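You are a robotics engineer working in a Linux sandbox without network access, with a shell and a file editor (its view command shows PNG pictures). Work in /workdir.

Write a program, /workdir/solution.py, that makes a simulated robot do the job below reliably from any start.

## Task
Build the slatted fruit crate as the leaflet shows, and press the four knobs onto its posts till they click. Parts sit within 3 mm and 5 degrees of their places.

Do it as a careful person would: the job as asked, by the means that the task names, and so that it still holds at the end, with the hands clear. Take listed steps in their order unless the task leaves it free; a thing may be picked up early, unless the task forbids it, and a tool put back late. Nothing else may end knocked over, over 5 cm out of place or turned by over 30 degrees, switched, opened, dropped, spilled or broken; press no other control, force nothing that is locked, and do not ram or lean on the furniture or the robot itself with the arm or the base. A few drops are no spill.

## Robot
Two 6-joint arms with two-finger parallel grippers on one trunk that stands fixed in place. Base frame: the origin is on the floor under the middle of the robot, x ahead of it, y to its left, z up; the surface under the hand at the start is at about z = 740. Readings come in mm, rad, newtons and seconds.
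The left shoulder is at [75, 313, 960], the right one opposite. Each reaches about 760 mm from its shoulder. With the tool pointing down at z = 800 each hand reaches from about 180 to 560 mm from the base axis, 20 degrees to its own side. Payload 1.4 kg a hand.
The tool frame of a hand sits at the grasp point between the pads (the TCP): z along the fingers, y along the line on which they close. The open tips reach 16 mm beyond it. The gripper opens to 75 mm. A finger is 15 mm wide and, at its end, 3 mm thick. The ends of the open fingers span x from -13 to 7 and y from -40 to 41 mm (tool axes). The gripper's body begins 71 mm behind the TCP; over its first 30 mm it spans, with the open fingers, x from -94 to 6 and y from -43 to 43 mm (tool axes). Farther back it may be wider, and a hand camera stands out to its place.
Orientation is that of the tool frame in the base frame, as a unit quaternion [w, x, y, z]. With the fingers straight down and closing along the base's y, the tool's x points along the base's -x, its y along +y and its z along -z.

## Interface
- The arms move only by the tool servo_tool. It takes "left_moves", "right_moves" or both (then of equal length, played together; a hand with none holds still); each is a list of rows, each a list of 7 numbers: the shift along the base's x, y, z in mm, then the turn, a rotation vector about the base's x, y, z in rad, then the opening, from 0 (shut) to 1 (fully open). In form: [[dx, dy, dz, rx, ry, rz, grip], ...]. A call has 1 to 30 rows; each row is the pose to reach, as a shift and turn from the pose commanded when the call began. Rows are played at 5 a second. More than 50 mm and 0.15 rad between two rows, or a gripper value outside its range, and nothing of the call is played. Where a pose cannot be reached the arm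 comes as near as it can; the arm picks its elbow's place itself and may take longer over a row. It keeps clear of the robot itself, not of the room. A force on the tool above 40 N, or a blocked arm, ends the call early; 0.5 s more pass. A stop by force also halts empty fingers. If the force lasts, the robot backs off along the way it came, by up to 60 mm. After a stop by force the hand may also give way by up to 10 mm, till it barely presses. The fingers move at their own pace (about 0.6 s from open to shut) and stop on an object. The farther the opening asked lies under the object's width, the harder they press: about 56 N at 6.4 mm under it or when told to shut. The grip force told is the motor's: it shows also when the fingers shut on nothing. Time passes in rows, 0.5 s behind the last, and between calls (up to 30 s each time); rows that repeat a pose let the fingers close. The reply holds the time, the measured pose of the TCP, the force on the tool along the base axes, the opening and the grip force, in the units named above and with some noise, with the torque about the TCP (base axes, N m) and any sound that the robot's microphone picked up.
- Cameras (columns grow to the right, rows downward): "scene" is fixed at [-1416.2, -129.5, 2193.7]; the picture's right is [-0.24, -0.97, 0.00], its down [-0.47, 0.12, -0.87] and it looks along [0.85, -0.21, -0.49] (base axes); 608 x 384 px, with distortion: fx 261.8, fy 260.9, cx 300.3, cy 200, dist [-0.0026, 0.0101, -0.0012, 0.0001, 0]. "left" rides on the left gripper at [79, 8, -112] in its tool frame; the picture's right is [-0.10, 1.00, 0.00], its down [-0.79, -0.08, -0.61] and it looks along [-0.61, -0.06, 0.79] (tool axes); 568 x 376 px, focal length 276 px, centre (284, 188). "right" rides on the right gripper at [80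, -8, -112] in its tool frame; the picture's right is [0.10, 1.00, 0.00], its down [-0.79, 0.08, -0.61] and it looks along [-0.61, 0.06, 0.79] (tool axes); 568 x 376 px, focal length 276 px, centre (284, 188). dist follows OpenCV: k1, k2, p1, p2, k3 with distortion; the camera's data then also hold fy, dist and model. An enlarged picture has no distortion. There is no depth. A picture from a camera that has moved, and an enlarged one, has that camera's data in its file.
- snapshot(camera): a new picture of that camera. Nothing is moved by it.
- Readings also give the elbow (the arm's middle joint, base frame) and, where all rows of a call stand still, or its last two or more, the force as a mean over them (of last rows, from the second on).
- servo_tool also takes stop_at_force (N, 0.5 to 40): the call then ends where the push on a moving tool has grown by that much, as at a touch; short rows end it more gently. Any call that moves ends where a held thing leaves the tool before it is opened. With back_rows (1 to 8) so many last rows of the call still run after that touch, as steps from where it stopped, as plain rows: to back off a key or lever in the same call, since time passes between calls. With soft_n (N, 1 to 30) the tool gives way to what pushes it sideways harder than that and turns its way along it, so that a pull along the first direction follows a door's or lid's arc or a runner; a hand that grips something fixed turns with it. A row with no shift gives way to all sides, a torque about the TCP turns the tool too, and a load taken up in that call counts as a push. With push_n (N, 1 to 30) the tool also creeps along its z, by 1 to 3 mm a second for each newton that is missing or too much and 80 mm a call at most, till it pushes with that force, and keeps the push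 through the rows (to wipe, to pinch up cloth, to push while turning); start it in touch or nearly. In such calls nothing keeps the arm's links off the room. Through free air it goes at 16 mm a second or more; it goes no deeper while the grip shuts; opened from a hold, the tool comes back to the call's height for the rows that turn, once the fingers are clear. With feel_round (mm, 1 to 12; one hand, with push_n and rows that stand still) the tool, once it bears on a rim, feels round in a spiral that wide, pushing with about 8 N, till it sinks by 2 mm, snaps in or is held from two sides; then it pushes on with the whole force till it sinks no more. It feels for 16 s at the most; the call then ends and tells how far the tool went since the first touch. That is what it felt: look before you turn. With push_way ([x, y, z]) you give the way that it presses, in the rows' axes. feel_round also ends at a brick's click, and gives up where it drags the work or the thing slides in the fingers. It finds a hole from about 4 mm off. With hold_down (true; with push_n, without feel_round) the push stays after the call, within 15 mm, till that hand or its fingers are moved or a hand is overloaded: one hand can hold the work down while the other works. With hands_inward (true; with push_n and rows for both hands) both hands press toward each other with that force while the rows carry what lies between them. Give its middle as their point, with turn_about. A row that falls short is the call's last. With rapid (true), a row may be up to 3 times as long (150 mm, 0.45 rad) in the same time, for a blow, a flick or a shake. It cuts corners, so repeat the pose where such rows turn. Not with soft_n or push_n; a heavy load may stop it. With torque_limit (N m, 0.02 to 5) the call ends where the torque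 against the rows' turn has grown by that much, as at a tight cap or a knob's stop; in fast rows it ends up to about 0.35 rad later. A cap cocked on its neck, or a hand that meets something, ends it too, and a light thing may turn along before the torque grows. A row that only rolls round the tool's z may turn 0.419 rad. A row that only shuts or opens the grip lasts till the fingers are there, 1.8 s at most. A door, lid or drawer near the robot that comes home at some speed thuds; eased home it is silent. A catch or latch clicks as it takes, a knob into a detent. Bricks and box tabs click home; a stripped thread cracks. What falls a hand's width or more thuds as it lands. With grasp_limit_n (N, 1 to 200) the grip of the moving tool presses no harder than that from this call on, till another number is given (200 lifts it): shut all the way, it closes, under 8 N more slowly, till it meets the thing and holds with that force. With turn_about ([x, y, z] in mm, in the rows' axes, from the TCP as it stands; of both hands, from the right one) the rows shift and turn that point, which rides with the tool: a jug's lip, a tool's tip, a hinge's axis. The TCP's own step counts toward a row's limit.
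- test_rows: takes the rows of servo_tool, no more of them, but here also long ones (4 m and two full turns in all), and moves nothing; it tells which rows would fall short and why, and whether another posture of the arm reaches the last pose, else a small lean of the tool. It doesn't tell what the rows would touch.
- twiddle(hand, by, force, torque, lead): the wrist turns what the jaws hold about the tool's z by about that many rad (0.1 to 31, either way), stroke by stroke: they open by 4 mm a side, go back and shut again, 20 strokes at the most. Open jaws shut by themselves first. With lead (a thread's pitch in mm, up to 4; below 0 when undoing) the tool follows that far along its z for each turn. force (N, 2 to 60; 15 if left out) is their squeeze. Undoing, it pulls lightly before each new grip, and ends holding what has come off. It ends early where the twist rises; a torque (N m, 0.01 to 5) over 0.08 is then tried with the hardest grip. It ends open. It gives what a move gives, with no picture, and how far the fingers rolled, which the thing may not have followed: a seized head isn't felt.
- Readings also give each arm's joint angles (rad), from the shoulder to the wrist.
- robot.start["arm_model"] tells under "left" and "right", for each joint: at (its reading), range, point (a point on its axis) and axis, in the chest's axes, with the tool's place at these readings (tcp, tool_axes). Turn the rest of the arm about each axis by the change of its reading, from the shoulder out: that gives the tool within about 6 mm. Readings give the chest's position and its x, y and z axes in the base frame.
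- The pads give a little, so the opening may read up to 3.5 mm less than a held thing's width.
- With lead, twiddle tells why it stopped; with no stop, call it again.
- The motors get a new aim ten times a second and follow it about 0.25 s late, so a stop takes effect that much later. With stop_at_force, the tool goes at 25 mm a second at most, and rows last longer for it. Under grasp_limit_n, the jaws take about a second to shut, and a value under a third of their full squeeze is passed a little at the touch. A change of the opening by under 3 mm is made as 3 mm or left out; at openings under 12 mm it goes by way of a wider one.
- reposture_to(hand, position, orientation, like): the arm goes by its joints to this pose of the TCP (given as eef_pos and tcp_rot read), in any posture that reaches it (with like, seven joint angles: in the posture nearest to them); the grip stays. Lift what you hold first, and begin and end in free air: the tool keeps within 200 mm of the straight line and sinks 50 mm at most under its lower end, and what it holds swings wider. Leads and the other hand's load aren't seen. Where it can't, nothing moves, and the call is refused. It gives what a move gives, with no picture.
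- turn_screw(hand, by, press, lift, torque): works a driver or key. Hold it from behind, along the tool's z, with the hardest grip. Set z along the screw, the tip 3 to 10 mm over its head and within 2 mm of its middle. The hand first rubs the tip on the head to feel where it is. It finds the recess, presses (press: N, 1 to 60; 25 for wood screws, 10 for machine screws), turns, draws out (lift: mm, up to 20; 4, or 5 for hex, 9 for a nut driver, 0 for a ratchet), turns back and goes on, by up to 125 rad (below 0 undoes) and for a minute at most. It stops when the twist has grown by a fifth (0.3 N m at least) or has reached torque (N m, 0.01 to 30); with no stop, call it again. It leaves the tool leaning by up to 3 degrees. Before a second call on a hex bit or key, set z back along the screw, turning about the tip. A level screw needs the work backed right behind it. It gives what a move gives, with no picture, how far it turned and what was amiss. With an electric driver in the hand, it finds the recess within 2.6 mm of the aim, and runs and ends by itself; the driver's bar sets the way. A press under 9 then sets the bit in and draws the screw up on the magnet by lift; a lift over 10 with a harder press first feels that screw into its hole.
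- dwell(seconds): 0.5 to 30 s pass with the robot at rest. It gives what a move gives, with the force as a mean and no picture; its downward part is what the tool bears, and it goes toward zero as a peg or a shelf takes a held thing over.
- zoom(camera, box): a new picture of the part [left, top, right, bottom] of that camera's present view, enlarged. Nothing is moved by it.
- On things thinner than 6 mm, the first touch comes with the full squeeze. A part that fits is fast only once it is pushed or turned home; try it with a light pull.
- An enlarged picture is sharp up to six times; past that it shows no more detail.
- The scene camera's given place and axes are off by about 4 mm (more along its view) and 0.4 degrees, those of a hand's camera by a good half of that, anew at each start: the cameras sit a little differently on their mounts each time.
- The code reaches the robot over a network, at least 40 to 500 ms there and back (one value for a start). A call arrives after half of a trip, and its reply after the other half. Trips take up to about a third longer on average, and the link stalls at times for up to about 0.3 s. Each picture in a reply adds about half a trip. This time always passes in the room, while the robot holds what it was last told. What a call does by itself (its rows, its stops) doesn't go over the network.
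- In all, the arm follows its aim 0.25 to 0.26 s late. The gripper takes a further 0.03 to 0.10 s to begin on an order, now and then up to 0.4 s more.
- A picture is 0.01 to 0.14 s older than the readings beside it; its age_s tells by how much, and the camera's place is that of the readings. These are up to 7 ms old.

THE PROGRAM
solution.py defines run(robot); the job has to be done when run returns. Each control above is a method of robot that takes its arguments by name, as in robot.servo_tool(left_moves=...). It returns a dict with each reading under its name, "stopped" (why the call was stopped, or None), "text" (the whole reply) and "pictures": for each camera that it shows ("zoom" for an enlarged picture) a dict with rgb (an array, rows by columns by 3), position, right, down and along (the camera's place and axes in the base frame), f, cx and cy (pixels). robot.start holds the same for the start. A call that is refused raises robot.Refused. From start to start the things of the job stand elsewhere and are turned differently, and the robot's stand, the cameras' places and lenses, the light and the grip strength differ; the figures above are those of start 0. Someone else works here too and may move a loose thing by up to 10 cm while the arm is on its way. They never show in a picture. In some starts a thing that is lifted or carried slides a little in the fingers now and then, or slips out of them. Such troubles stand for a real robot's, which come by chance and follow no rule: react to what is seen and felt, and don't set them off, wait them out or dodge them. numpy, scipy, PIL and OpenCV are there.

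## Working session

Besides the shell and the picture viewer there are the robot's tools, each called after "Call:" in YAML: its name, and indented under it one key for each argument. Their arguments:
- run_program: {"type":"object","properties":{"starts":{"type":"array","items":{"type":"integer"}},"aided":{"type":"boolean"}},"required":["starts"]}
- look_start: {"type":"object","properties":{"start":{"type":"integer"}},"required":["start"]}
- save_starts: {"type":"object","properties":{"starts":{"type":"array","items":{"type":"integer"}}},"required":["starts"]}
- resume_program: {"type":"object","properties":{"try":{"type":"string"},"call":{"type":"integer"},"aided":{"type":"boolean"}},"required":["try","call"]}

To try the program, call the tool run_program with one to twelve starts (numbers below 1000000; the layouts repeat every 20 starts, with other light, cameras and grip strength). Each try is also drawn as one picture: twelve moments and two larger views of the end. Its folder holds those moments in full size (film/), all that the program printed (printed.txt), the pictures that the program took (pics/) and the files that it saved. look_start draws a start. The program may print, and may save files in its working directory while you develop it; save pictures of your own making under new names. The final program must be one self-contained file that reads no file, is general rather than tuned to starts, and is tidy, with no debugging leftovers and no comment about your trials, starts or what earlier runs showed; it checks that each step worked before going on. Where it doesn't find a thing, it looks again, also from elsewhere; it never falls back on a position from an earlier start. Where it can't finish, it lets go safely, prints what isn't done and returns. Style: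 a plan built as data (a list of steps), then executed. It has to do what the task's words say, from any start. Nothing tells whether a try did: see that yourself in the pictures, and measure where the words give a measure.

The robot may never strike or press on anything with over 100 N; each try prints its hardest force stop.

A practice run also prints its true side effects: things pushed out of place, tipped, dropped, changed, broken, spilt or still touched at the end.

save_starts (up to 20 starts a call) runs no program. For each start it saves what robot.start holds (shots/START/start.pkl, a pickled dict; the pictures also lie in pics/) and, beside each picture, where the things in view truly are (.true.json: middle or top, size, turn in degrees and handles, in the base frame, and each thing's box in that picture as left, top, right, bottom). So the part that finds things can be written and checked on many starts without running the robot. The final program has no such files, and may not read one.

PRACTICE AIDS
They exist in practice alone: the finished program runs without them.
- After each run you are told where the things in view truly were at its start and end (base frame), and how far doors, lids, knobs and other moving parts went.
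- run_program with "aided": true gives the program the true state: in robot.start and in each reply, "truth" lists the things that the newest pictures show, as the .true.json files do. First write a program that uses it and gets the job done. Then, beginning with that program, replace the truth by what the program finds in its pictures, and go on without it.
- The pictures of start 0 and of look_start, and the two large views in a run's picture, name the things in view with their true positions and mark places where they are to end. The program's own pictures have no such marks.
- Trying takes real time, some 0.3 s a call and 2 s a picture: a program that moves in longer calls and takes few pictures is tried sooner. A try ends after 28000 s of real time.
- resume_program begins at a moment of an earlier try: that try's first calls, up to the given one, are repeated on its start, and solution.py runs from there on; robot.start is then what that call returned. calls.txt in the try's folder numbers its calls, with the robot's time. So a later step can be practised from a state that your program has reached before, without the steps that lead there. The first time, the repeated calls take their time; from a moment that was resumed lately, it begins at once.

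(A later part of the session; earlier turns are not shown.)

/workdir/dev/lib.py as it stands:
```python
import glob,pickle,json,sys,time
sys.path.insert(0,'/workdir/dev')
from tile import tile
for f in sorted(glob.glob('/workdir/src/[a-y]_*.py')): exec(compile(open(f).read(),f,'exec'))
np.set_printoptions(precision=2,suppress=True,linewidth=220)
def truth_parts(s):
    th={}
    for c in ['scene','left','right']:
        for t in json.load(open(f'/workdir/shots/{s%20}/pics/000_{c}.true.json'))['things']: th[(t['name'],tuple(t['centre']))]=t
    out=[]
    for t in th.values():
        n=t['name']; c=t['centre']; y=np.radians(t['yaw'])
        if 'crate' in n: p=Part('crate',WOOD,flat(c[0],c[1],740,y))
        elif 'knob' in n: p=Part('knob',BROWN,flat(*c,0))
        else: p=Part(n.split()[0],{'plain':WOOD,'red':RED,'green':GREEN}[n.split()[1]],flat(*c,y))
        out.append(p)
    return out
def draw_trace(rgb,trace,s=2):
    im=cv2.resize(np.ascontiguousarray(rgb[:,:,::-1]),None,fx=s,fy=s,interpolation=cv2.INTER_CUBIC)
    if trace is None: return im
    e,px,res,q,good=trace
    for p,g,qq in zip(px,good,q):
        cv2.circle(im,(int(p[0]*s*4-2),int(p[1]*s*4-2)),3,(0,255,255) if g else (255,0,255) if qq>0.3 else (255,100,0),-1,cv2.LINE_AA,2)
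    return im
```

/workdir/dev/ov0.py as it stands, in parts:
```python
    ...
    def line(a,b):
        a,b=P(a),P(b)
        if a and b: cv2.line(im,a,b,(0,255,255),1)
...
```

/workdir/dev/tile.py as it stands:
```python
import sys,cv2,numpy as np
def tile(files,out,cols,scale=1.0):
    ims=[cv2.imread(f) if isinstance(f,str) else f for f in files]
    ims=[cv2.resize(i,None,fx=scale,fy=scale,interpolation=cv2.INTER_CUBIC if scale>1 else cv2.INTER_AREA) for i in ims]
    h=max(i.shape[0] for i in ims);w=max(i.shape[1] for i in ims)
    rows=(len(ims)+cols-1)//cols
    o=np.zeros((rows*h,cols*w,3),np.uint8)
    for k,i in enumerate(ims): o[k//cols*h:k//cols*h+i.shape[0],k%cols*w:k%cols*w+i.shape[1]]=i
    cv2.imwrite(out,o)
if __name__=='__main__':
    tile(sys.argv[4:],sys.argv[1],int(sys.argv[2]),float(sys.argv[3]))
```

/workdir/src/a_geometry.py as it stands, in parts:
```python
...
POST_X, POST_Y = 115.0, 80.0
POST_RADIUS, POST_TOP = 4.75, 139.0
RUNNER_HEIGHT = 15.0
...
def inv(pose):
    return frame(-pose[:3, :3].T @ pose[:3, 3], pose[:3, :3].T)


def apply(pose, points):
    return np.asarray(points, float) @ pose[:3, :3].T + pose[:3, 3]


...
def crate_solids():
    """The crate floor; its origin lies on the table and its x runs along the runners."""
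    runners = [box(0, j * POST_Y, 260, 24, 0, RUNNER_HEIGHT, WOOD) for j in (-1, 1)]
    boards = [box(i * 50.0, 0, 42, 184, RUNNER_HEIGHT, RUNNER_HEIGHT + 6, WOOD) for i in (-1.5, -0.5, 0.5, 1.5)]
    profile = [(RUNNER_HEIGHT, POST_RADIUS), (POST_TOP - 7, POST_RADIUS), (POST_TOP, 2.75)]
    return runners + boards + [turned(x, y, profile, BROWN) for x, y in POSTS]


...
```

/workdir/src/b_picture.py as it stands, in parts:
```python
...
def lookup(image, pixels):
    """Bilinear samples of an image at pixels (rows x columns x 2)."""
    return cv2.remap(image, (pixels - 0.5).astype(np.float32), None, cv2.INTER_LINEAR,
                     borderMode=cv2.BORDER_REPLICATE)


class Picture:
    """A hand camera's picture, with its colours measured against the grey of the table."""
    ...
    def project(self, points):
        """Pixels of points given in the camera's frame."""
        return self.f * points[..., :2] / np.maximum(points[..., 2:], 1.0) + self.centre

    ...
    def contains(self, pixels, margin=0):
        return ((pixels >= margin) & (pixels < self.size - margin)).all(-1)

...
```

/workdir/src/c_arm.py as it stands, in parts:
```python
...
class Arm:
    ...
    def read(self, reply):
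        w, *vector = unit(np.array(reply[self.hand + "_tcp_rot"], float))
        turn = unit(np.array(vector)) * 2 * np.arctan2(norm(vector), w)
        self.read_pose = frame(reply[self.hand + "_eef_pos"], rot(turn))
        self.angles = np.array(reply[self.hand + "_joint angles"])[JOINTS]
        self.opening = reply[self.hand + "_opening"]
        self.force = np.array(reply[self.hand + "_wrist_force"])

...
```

View /workdir/dev/t.png

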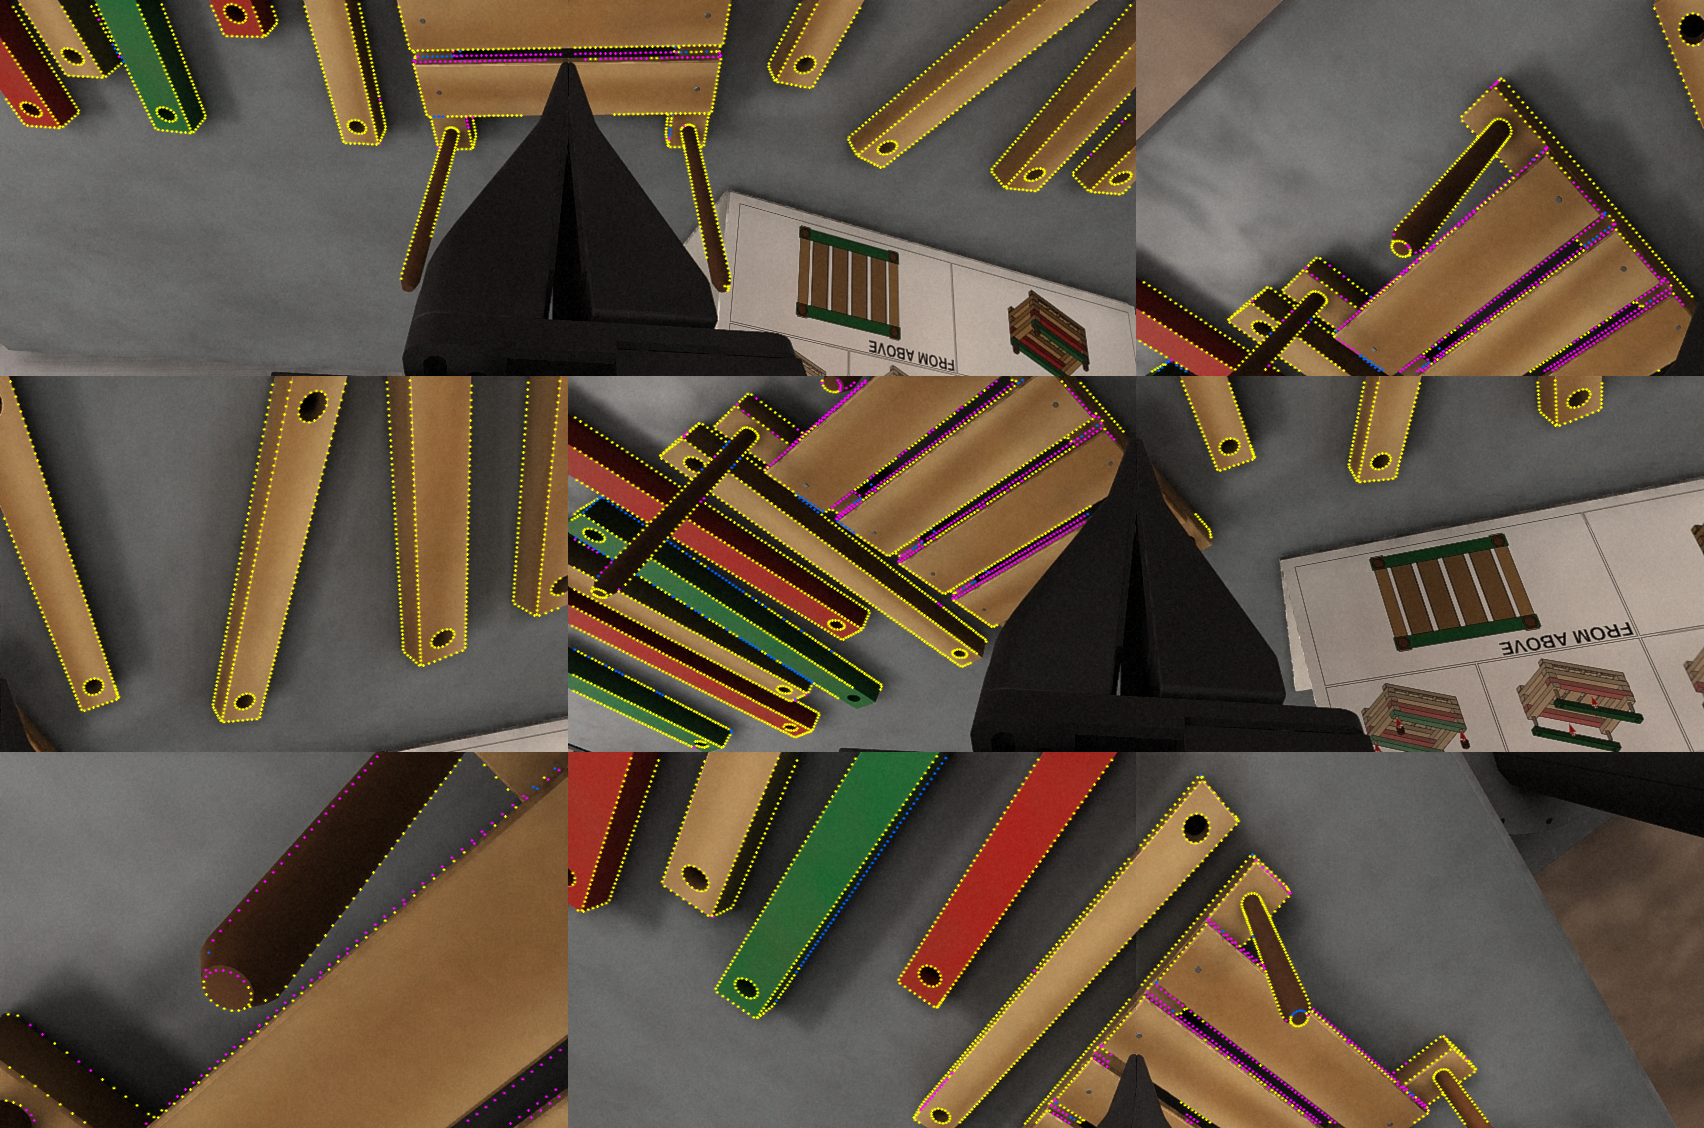

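```bash
cd /workdir; sed -i 's/POST_RADIUS, POST_TOP = 4.75, 139.0/POST_RADIUS, POST_TOP = 5.0, 139.0/; s/box(i \* 50.0, 0, 42, 184/box(i * 50.0, 0, 39.6, 183.6/; s/(POST_TOP - 7, POST_RADIUS), (POST_TOP, 2.75)/(POST_TOP - 6, POST_RADIUS), (POST_TOP, 3.0)/' src/a_geometry.py; python3 dev/calib.py 007:1 007:4 007:6; python3 dev/calib.py 005:0 008:2
cat > dev/table_extent.py <<'E'
exec(open('/workdir/dev/lib.py').read())
ims=[]
for s in range(20):
    d=pickle.load(open(f'shots/{s}/start.pkl','rb')); xs,ys=np.meshgrid(np.arange(1100,-100,-5.),np.arange(1100,-1100,-5.),indexing='ij'); o=np.zeros((*xs.shape,3),np.uint8)
    for h in ['scene','left','right']:
        c=d['pictures'][h]; p=Picture(c); X=apply(inv(p.read_pose),np.dstack([xs,ys,0*xs+740])); u=p.project(X); m=p.contains(u)&(X[...,2]>0)
        if h!='scene': m&=(u[...,1]<150)
        o[m]=lookup(p.rgb,u)[m][:,::-1]
    for x in(200,800): cv2.line(o,(0,(1100-x)//5),(440,(1100-x)//5),(0,255,255))
    for y in(-700,0,700): cv2.line(o,((1100-y)//5,0),((1100-y)//5,240),(0,255,255))
    ims.append(o)
tile(ims,'dev/t.png',4)
E
python3 dev/table_extent.py
```

```text
bw -0.11(0.03)  bpitch -0.00(0.01)  blen +0.31(0.06)  btop +0.17(0.03)  rtop -0.36(0.04)  rlen +0.07(0.07)  rwid -0.13(0.04)  ry +0.17(0.02)  px +0.14(0.03)  py +0.10(0.02)  pr -0.14(0.01)  ptop -1.05(0.18)  ptipr -0.18(0.13)  ptaper -0.41(0.23)  sw -0.02(0.02)  sh -0.45(0.02)  sl -0.16(0.06)  hr -0.15(0.04)  hin -0.04(0.03)  kr -0.04(0.03)  kh -0.46(0.55)  ktopr -0.43(0.66)  kch -0.57(0.10)  biasW -0.00(0.01)  biasB +0.04(0.01)  biasRG -0.01(0.01)  biasH +0.22(0.03)  biasC +0.07(0.01)
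bw +0.17(0.02)  bpitch +0.05(0.02)  blen +0.18(0.07)  btop +0.02(0.03)  rtop -0.00(0.03)  rlen +0.27(0.08)  rwid -0.01(0.03)  ry +0.04(0.03)  px +0.11(0.03)  py +0.07(0.03)  pr -0.01(0.01)  ptop -0.80(0.17)  ptipr +0.03(0.09)  ptaper +0.08(0.14)  sw -0.04(0.02)  sh -0.32(0.02)  sl -0.02(0.08)  hr -0.08(0.02)  hin -0.07(0.04)  kr +0.07(0.02)  kh -0.42(0.28)  ktopr +0.01(0.35)  kch -0.41(0.09)  biasW -0.05(0.01)  biasB -0.10(0.02)  biasRG -0.02(0.02)  biasH +0.31(0.03)  biasC +0.02(0.01)
```

View /workdir/dev/t.png

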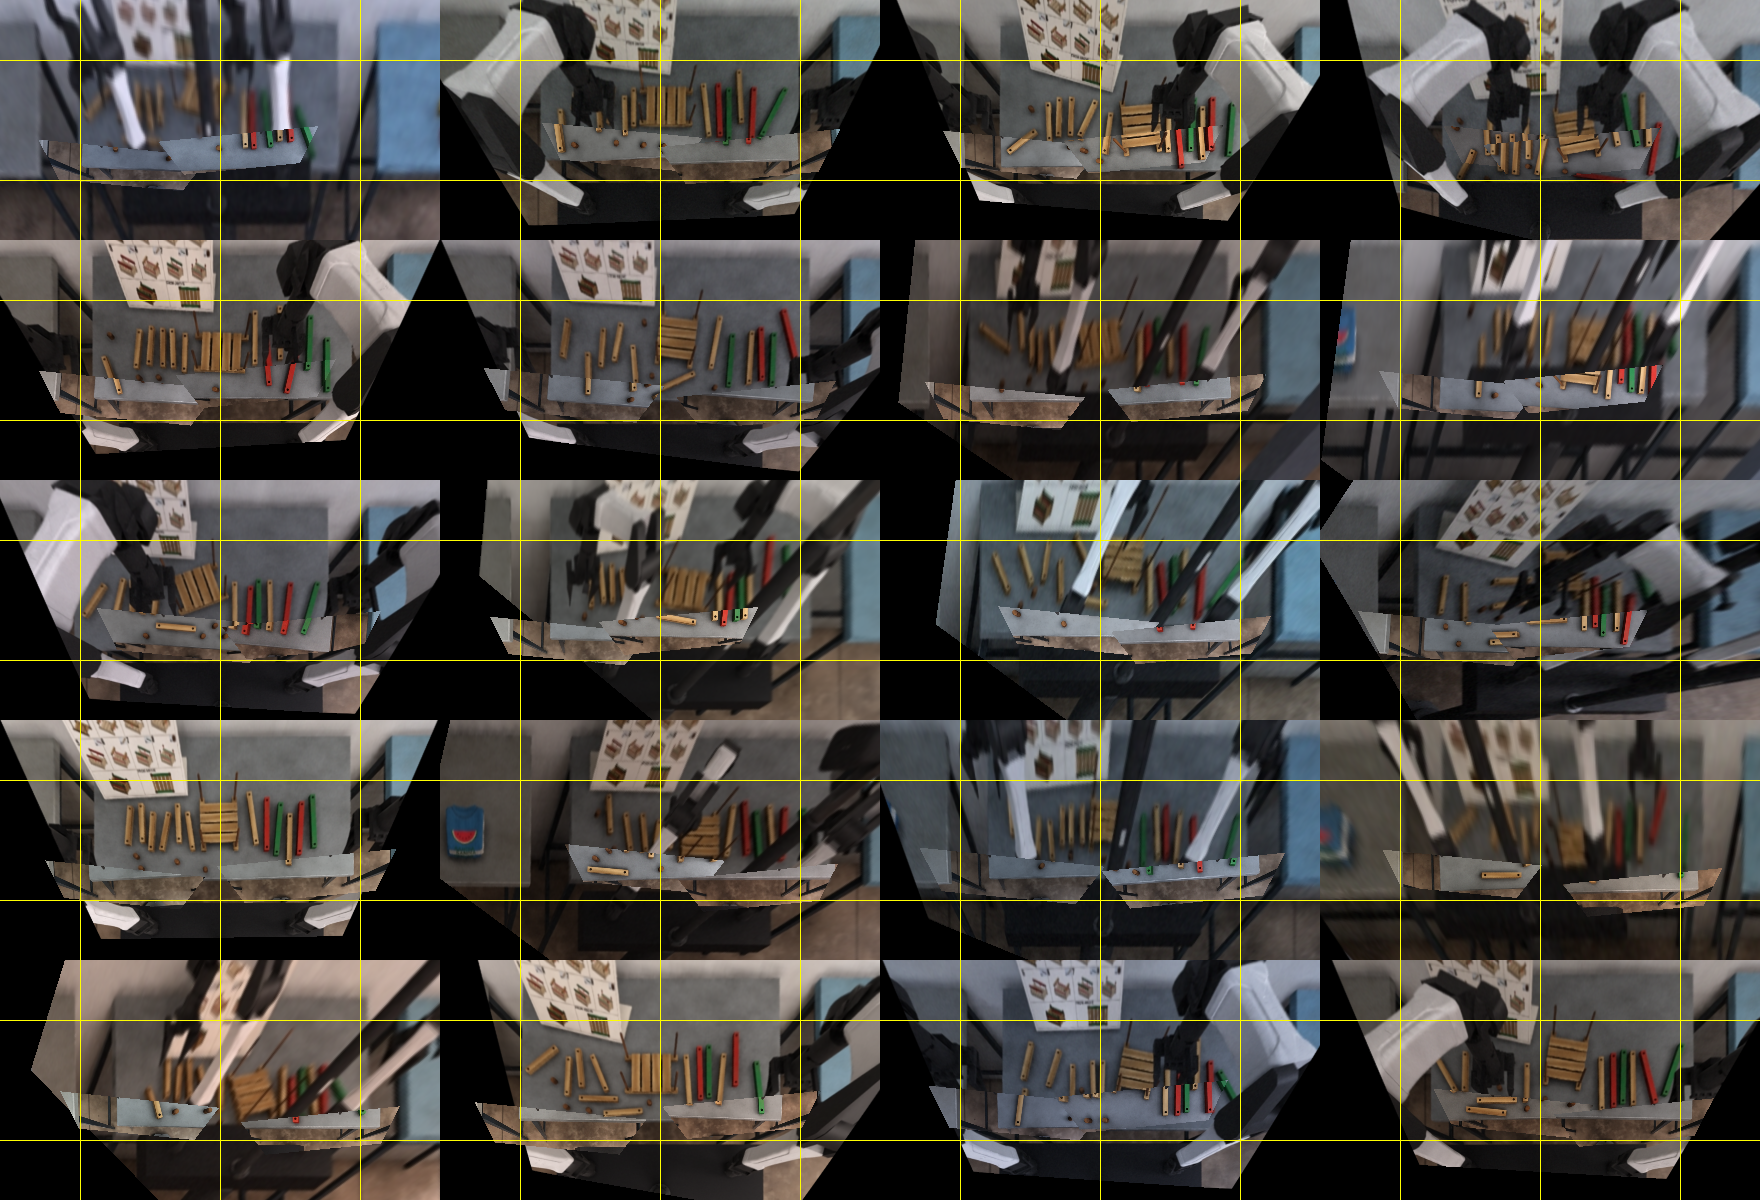

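```bash
cd /workdir && ls -la . src dev runs && cat src/a_geometry.py src/b_picture.py
```

```text
.:
total 36
drwxr-xr-x  8 agent agent 4096 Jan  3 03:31 .
drwxr-xr-x 22 root  root  4096 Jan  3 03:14 ..
drwxr-xr-x  2 agent agent 4096 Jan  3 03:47 dev
drwxr-xr-x  2 agent agent 4096 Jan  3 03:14 pics
drwxr-xr-x 22 agent agent 4096 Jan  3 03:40 runs
drwxr-xr-x 22 agent agent 4096 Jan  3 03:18 shots
-rw-r--r--  1 agent agent 2863 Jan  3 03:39 solution.py
drwxr-xr-x  2 agent agent 4096 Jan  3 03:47 src
drwxr-xr-x  3 agent agent 4096 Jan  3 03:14 start0

dev:
total 3136
drwxr-xr-x 2 agent agent    4096 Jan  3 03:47 .
drwxr-xr-x 8 agent agent    4096 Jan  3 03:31 ..
-rw-r--r-- 1 agent agent    1556 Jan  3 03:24 base0.py
-rw-r--r-- 1 agent agent    4107 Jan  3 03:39 calib.py
-rw-r--r-- 1 agent agent   55598 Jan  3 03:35 cams1.pkl
-rw-r--r-- 1 agent agent   55598 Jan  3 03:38 cams4.pkl
-rw-r--r-- 1 agent agent   55598 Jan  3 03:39 cams6.pkl
-rw-r--r-- 1 agent agent    1576 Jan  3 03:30 colours.py
-rw-r--r-- 1 agent agent    1406 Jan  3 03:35 fit1.py
-rw-r--r-- 1 agent agent    2157 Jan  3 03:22 kin.py
-rw-r--r-- 1 agent agent  169586 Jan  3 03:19 layouts.png
-rw-r--r-- 1 agent agent    1432 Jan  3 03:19 layouts.py
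-rw-r--r-- 1 agent agent    1175 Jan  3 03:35 lib.py
-rw-r--r-- 1 agent agent     870 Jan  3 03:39 motion1.py
-rw-r--r-- 1 agent agent    1211 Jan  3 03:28 ov0.py
-rw-r--r-- 1 agent agent     779 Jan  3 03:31 ov1.py
-rw-r--r-- 1 agent agent 2804084 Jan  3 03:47 t.png
-rw-r--r-- 1 agent agent     711 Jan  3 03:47 table_extent.py
-rw-r--r-- 1 agent agent     608 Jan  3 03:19 tile.py

runs:
total 88
drwxr-xr-x 22 agent agent 4096 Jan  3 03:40 .
drwxr-xr-x  8 agent agent 4096 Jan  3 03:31 ..
drwxr-xr-x  3 agent agent 4096 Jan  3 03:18 002_start1
drwxr-xr-x  4 agent agent 4096 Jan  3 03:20 003_start0
drwxr-xr-x  4 agent agent 4096 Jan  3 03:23 004_start0
drwxr-xr-x  4 agent agent 4096 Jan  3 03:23 004_start1
drwxr-xr-x  4 agent agent 4096 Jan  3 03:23 004_start1002
drwxr-xr-x  4 agent agent 4096 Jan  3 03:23 004_start2
drwxr-xr-x  4 agent agent 4096 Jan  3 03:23 004_start20
drwxr-xr-x  4 agent agent 4096 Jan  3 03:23 004_start3
drwxr-xr-x  4 agent agent 4096 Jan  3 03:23 004_start4
drwxr-xr-x  4 agent agent 4096 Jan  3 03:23 004_start41
drwxr-xr-x  4 agent agent 4096 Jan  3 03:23 004_start5
drwxr-xr-x  4 agent agent 4096 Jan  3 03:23 004_start6
drwxr-xr-x  4 agent agent 4096 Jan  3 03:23 004_start7
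drwxr-xr-x  4 agent agent 4096 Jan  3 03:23 004_start77773
drwxr-xr-x  4 agent agent 4096 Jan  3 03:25 005_start0
drwxr-xr-x  4 agent agent 4096 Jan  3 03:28 006_start0
drwxr-xr-x  4 agent agent 4096 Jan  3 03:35 007_start1
drwxr-xr-x  4 agent agent 4096 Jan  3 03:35 007_start4
drwxr-xr-x  4 agent agent 4096 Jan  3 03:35 007_start6
drwxr-xr-x  4 agent agent 4096 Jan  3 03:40 008_start2

src:
total 52
drwxr-xr-x 2 agent agent  4096 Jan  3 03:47 .
drwxr-xr-x 8 agent agent  4096 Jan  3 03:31 ..
-rw-r--r-- 1 agent agent  8350 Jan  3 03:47 a_geometry.py
-rw-r--r-- 1 agent agent  5163 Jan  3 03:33 b_picture.py
-rw-r--r-- 1 agent agent  5065 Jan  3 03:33 c_arm.py
-rw-r--r-- 1 agent agent 13071 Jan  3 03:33 d_world.py
"""Builds the slatted fruit crate and presses the four knobs onto its posts.

The arms' readings are too coarse to thread a slat onto two posts, so every
step is guided by the hand cameras: a 3D model of all parts is fitted to the
edges in each picture, and one Kalman filter keeps the parts' poses together
with the arms' errors. The job is a list of steps (PLAN) that Builder executes.
Lengths are in mm and angles in rad; poses are 4 x 4 matrices.
"""
import itertools
from collections import namedtuple

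import cv2
import numpy as np

HANDS = ("left", "right")
TABLE_Z = 740.0
SLAT_WIDTH, SLAT_HEIGHT = 24.0, 18.0
HOLE_RADIUS, HOLE_INSET = 6.0, 15.0
SLAT_LENGTH = {"short": 190.0, "long": 260.0}
POST_X, POST_Y = 115.0, 80.0
POST_RADIUS, POST_TOP = 5.0, 139.0
RUNNER_HEIGHT = 15.0
KNOB_RADIUS, KNOB_HEIGHT = 12.0, 24.0
BACKGROUND, WOOD, BROWN, RED, GREEN, BLACK = range(6)
UP = np.array([0.0, 0.0, 1.0])


# ---------------------------------------------------------------- geometry

def rot(vector):
    return cv2.Rodrigues(np.asarray(vector, float))[0]


def rotvec(matrix):
    return cv2.Rodrigues(np.ascontiguousarray(matrix[:3, :3]))[0].ravel()


def frame(position=(0, 0, 0), rotation=np.eye(3)):
    pose = np.eye(4)
    pose[:3, :3], pose[:3, 3] = rotation, position
    return pose


def flat(x, y, z, yaw):
    return frame((x, y, z), rot(UP * yaw))


def inv(pose):
    return frame(-pose[:3, :3].T @ pose[:3, 3], pose[:3, :3].T)


def apply(pose, points):
    return np.asarray(points, float) @ pose[:3, :3].T + pose[:3, 3]


def yaw_of(pose):
    return np.arctan2(pose[1, 0], pose[0, 0])


def wrap(angle, period=2 * np.pi):
    return (angle + period / 2) % period - period / 2


def norm(vectors):
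    return np.linalg.norm(vectors, axis=-1)


def unit(vectors):
    return vectors / (norm(vectors)[..., None] + 1e-12)


def difference(goal, pose):
    """The shift and the turn, in base axes, that take pose to goal."""
    return np.r_[goal[:3, 3] - pose[:3, 3], rotvec(goal[:3, :3] @ pose[:3, :3].T)]


def displaced(pose, step):
    return frame(pose[:3, 3] + step[:3], rot(step[3:]) @ pose[:3, :3])


def raised(pose, height):
    return frame(pose[:3, 3] + UP * height, pose[:3, :3])


def twists(axes, centre):
    """Twists (6 x 6) of shifts along three axes and of turns about them at centre."""
    return np.block([[axes, np.cross(centre, axes.T).T], [np.zeros((3, 3)), axes]])


def tool_down(heading, tilt=0.0):
    """Fingers down, camera looking toward heading, tips swung that way by tilt."""
    return rot(UP * heading) @ rot((0, -tilt, 0)) @ np.diag([-1.0, 1.0, -1.0])


class Solid:
    """A convex solid through stacked polygons, with sample points on its edges."""

    def __init__(self, rings, colour, spacing=3.0):
        rings = np.asarray(rings, float)
        self.colour = colour
        self.corners = rings.reshape(-1, 3)
        self.centre = self.corners.mean(0)
        self.radius = norm(self.corners - self.centre).max()
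        bands, n = len(rings) - 1, rings.shape[1]
        ahead = np.roll(rings, -1, axis=1)
        sides = unit(np.cross(ahead[:-1] - rings[:-1], rings[1:] - rings[:-1]))
        self.normals = np.vstack([sides.reshape(-1, 3), -UP, UP])
        self.offsets = (self.normals @ self.corners.T).max(1)
        edges = []
        for k, i in itertools.product(range(bands + 1), range(n)):
            below = (k - 1) * n + i if k else bands * n
            above = k * n + i if k < bands else bands * n + 1
            edges.append((rings[k, i], ahead[k, i], below, above))
            if k < bands:
                edges.append((rings[k, i], rings[k + 1, i], k * n + (i - 1) % n, k * n + i))
        points, steps, faces = [], [], []
        for a, b, *pair in edges:
            count = max(1, round(norm(b - a) / spacing))
            points += [a + (b - a) * (j + 0.5) / count for j in range(count)]
            steps += [(b - a) / count] * count
            faces += [pair] * count
        self.points, self.steps, self.faces = np.array(points), np.array(steps), np.array(faces)
        self.sharp = (self.normals[self.faces[:, 0]] * self.normals[self.faces[:, 1]]).sum(1) < 0.3

    def hit(self, origin, rays):
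        """How far each unit ray goes before it enters the solid (inf if it misses), and by which face."""
        distance, face = np.full(len(rays), np.inf), np.zeros(len(rays), int)
        to_centre = self.centre - origin
        near = np.flatnonzero(to_centre @ to_centre - (rays @ to_centre) ** 2 < self.radius ** 2)
        slope = rays[near] @ self.normals.T
        t = (self.offsets - self.normals @ origin) / np.where(np.abs(slope) < 1e-9, 1e-9, slope)
        entries = np.where(slope < 0, t, -np.inf)
        enter, leave = entries.max(1), np.where(slope < 0, np.inf, t).min(1)
        distance[near] = np.where((enter < leave) & (enter > 0), enter, np.inf)
        face[near] = entries.argmax(1)
        return distance, face

    def clearance(self, points):
        """A lower bound of the points' distances from the solid; negative inside."""
        return (points @ self.normals.T - self.offsets).max(-1)


def rectangle(x0, x1, y0, y1, z):
    return [(x0, y0, z), (x1, y0, z), (x1, y1, z), (x0, y1, z)]


def circle(x, y, z, radius, n=20):
    angles = np.arange(n) * 2 * np.pi / n
    return np.c_[x + radius * np.cos(angles), y + radius * np.sin(angles), np.full(n, z)]


def box(x, y, length, width, z0, z1, colour):
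    outline = (x - length / 2, x + length / 2, y - width / 2, y + width / 2)
    return Solid([rectangle(*outline, z0), rectangle(*outline, z1)], colour)


def turned(x, y, profile, colour):
    return Solid([circle(x, y, z, radius) for z, radius in profile], colour)


POSTS = [(i * POST_X, j * POST_Y) for i, j in ((1, 1), (1, -1), (-1, -1), (-1, 1))]


def crate_solids():
    """The crate floor; its origin lies on the table and its x runs along the runners."""
    runners = [box(0, j * POST_Y, 260, 24, 0, RUNNER_HEIGHT, WOOD) for j in (-1, 1)]
    boards = [box(i * 50.0, 0, 39.6, 183.6, RUNNER_HEIGHT, RUNNER_HEIGHT + 6, WOOD) for i in (-1.5, -0.5, 0.5, 1.5)]
    profile = [(RUNNER_HEIGHT, POST_RADIUS), (POST_TOP - 6, POST_RADIUS), (POST_TOP, 3.0)]
    return runners + boards + [turned(x, y, profile, BROWN) for x, y in POSTS]


def knob_solids():
    half = KNOB_HEIGHT / 2
    return [turned(0, 0, [(-half, KNOB_RADIUS), (half - 3, KNOB_RADIUS), (half, KNOB_RADIUS - 3)], BROWN)]


def gripper_solids(opening):
    """Fingers and rail in the tool frame."""
    solids = [box(-43.5, 0, 101, 88, -101, -64, BLACK)]
    sections = [(-66, -94, 29.0), (-48, -62, 23.0), (-18, -26, 9.0), (16, -5, 3.0)]
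    for side, pair in itertools.product((-1, 1), zip(sections, sections[1:])):
        rings = [rectangle(back, 7, *sorted((side * opening / 2, side * (opening / 2 + thick))), z)
                 for z, back, thick in pair]
        solids.append(Solid(rings, BLACK, spacing=8.0))
    return solids


WRIST = turned(-44, 0, [(-250, 45.0), (-101, 34.0)], BLACK)
CAMERA = [box(79, 0, 44, 50, -136, -94, BLACK), box(20, 0, 100, 30, -134, -114, BLACK)]


class Part:
    """A loose part. Its pose is relative to its parent: the table (None), an arm or the crate."""

    def __init__(self, kind, colour, pose):
        self.kind, self.colour, self.pose = kind, colour, pose
        self.parent, self.slot = None, None
        self.rims = np.zeros((0, 2, 3))
        if kind == "crate":
            self.solids, self.size = crate_solids(), np.array([260.0, 184.0, POST_TOP])
        elif kind == "knob":
            self.solids, self.size = knob_solids(), np.full(3, KNOB_HEIGHT)
        else:
            self.size = np.array([SLAT_LENGTH[kind], SLAT_WIDTH, SLAT_HEIGHT])
            self.solids = [box(0, 0, *self.size[:2], -SLAT_HEIGHT / 2, SLAT_HEIGHT / 2, colour)]
            self.holes = np.array([(i * (self.size[0] / 2 - HOLE_INSET), 0, 0) for i in (-1, 1)])
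            rims = [circle(x, 0, z * SLAT_HEIGHT / 2, HOLE_RADIUS, 16)[::z]
                    for x in self.holes[:, 0] for z in (-1, 1)]
            self.rims = np.vstack([np.stack([r, (np.roll(r, -1, 0) - np.roll(r, 1, 0)) / 2], 1) for r in rims])

    def __repr__(self):
        name = {WOOD: "plain ", RED: "red ", GREEN: "green "}.get(self.colour)
        return f"{self.kind} {name}slat" if self.kind in SLAT_LENGTH else self.kind


# ---------------------------------------------------------------- pictures

# log(R/G), log(B/G) and log brightness of each colour's lit face, relative to the table
SHADES = np.array([(0, 0, -0.2), (0.25, -0.44, 0.15), (0.42, -0.40, -0.4),
                   (1.15, -0.18, -0.45), (-0.75, -0.53, -0.7), (0, 0, -1.2)])


def lookup(image, pixels):
    """Bilinear samples of an image at pixels (rows x columns x 2)."""
    return cv2.remap(image, (pixels - 0.5).astype(np.float32), None, cv2.INTER_LINEAR,
                     borderMode=cv2.BORDER_REPLICATE)


class Picture:
    """A hand camera's picture, with its colours measured against the grey of the table."""

    def __init__(self, data, grey=None):
        self.f, self.centre = data["f"], np.array([data["cx"], data["cy"]])
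        self.read_pose = frame(data["position"], rot(rotvec(np.array([data[k] for k in ("right", "down", "along")]).T)))
        rgb = data["rgb"]
        if data.get("dist") is not None:
            lens = np.array([[self.f, 0, data["cx"]], [0, data.get("fy", self.f), data["cy"]], [0, 0, 1]])
            ideal = np.array([[self.f, 0, data["cx"]], [0, self.f, data["cy"]], [0, 0, 1]])
            rgb = cv2.undistort(rgb, lens, np.array(data["dist"], float), None, ideal)
        self.size = np.array(rgb.shape[1::-1])
        self.rgb = cv2.GaussianBlur(rgb.astype(np.float32), (0, 0), 0.6)
        logs = np.log(self.rgb + 8)
        shades = np.dstack([logs[..., 0] - logs[..., 1], logs[..., 2] - logs[..., 1], logs.mean(2)])
        if grey is None:
            table = (norm(shades[..., :2]) < 0.22) & (shades[..., 2] > 4.3) & (shades[..., 2] < 5.15)
            grey = np.median(shades[table], axis=0) if table.sum() > 500 else np.array([0, 0, 4.8])
        self.grey = grey
        self.shades = (shades - grey).astype(np.float32)
        red, blue, _ = cv2.split(cv2.GaussianBlur(self.shades, (0, 0), 0.7))
        is_red = np.clip((red - 0.55) / 0.25, 0, 1)
        is_green = np.clip((-red - blue - 0.35) / 0.4, 0, 1) * (red < -0.1) * (blue < -0.05)
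        is_wood = np.clip((-blue - 0.16) / 0.14, 0, 1) * (red > 0.03) * (1 - is_red)
        none = np.zeros_like(red)
        self.maps = np.stack([none, is_wood, is_wood, is_red, is_green, none])

    def project(self, points):
        """Pixels of points given in the camera's frame."""
        return self.f * points[..., :2] / np.maximum(points[..., 2:], 1.0) + self.centre

    def rays(self, pixels):
        slopes = (np.asarray(pixels, float) - self.centre) / self.f
        return unit(np.concatenate([slopes, np.ones_like(slopes[..., :1])], axis=-1))

    def contains(self, pixels, margin=0):
        return ((pixels >= margin) & (pixels < self.size - margin)).all(-1)

    def cover(self, solids, pose, margin):
        """Mask of solids whose frame has the given pose in the camera's frame, grown by margin pixels."""
        mask = np.zeros(self.size[::-1], np.uint8)
        for solid in solids:
            points = apply(pose, np.vstack([solid.corners, solid.points]))
            points = points[points[:, 2] > 15]
            if len(points) > 2:
                outline = cv2.convexHull(np.clip(self.project(points), -9000, 9000).astype(np.int32))
                cv2.fillConvexPoly(mask, outline, 1)
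        size = 2 * int(margin) + 1
        return cv2.dilate(mask, cv2.getStructuringElement(cv2.MORPH_ELLIPSE, (size, size))).astype(bool)

    def find_edges(self, edges, pixels, reach):
        """For each model edge point, the offset along its normal to the real edge, and how well that matches."""
        span = int(np.ceil(reach.max())) + 4
        offsets = np.arange(-span, span + 0.1, 0.5)
        line = pixels[:, None] + offsets[:, None] * edges.normal[:, None]
        along = (edges.normal[:, ::-1] * (1, -1))[:, None]
        shades, rgb = (sum(lookup(image, line + k * along) for k in (-1, 0, 1)) / 3
                       for image in (self.shades, self.rgb))
        inner, outer, offsets = shades[:, :-8], shades[:, 8:], offsets[4:-4]
        expected = edges.outside - edges.inside
        weighted = expected * edges.trust
        contrast = ((outer - inner) * weighted[:, None]).sum(2) / (expected * weighted).sum(1)[:, None]
        slack = 0.12 + 0.3 * norm(edges.inside[:, :2])
        misfit = norm(inner[..., :2] - edges.inside[:, None, :2]) / slack[:, None]
        quality = np.tanh(1.3 * contrast) * np.exp(-0.5 * misfit ** 2)
        nearness = np.exp(-0.8 * (offsets / reach[:, None]) ** 2) * (np.abs(offsets) <= reach[:, None])
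        best, rows = (quality * nearness).argmax(1), np.arange(len(pixels))

        direction = unit(rgb[rows, best + 8] - rgb[rows, best])
        slope = ((rgb[:, 2:] - rgb[:, :-2]) * direction[:, None]).sum(2)
        window = best[:, None] + np.arange(7)
        peak = np.clip(window[rows, slope[rows[:, None], window].argmax(1)], 1, slope.shape[1] - 2)
        before, top, after = (slope[rows, peak + k] for k in (-1, 0, 1))
        fine = np.clip((after - before) / np.maximum(2 * (2 * top - before - after), 1e-3), -1, 1)
        return -span + 0.5 * (peak + 1 + fine), np.clip(quality[rows, best], 0, 1) * (top > 1.5)
```

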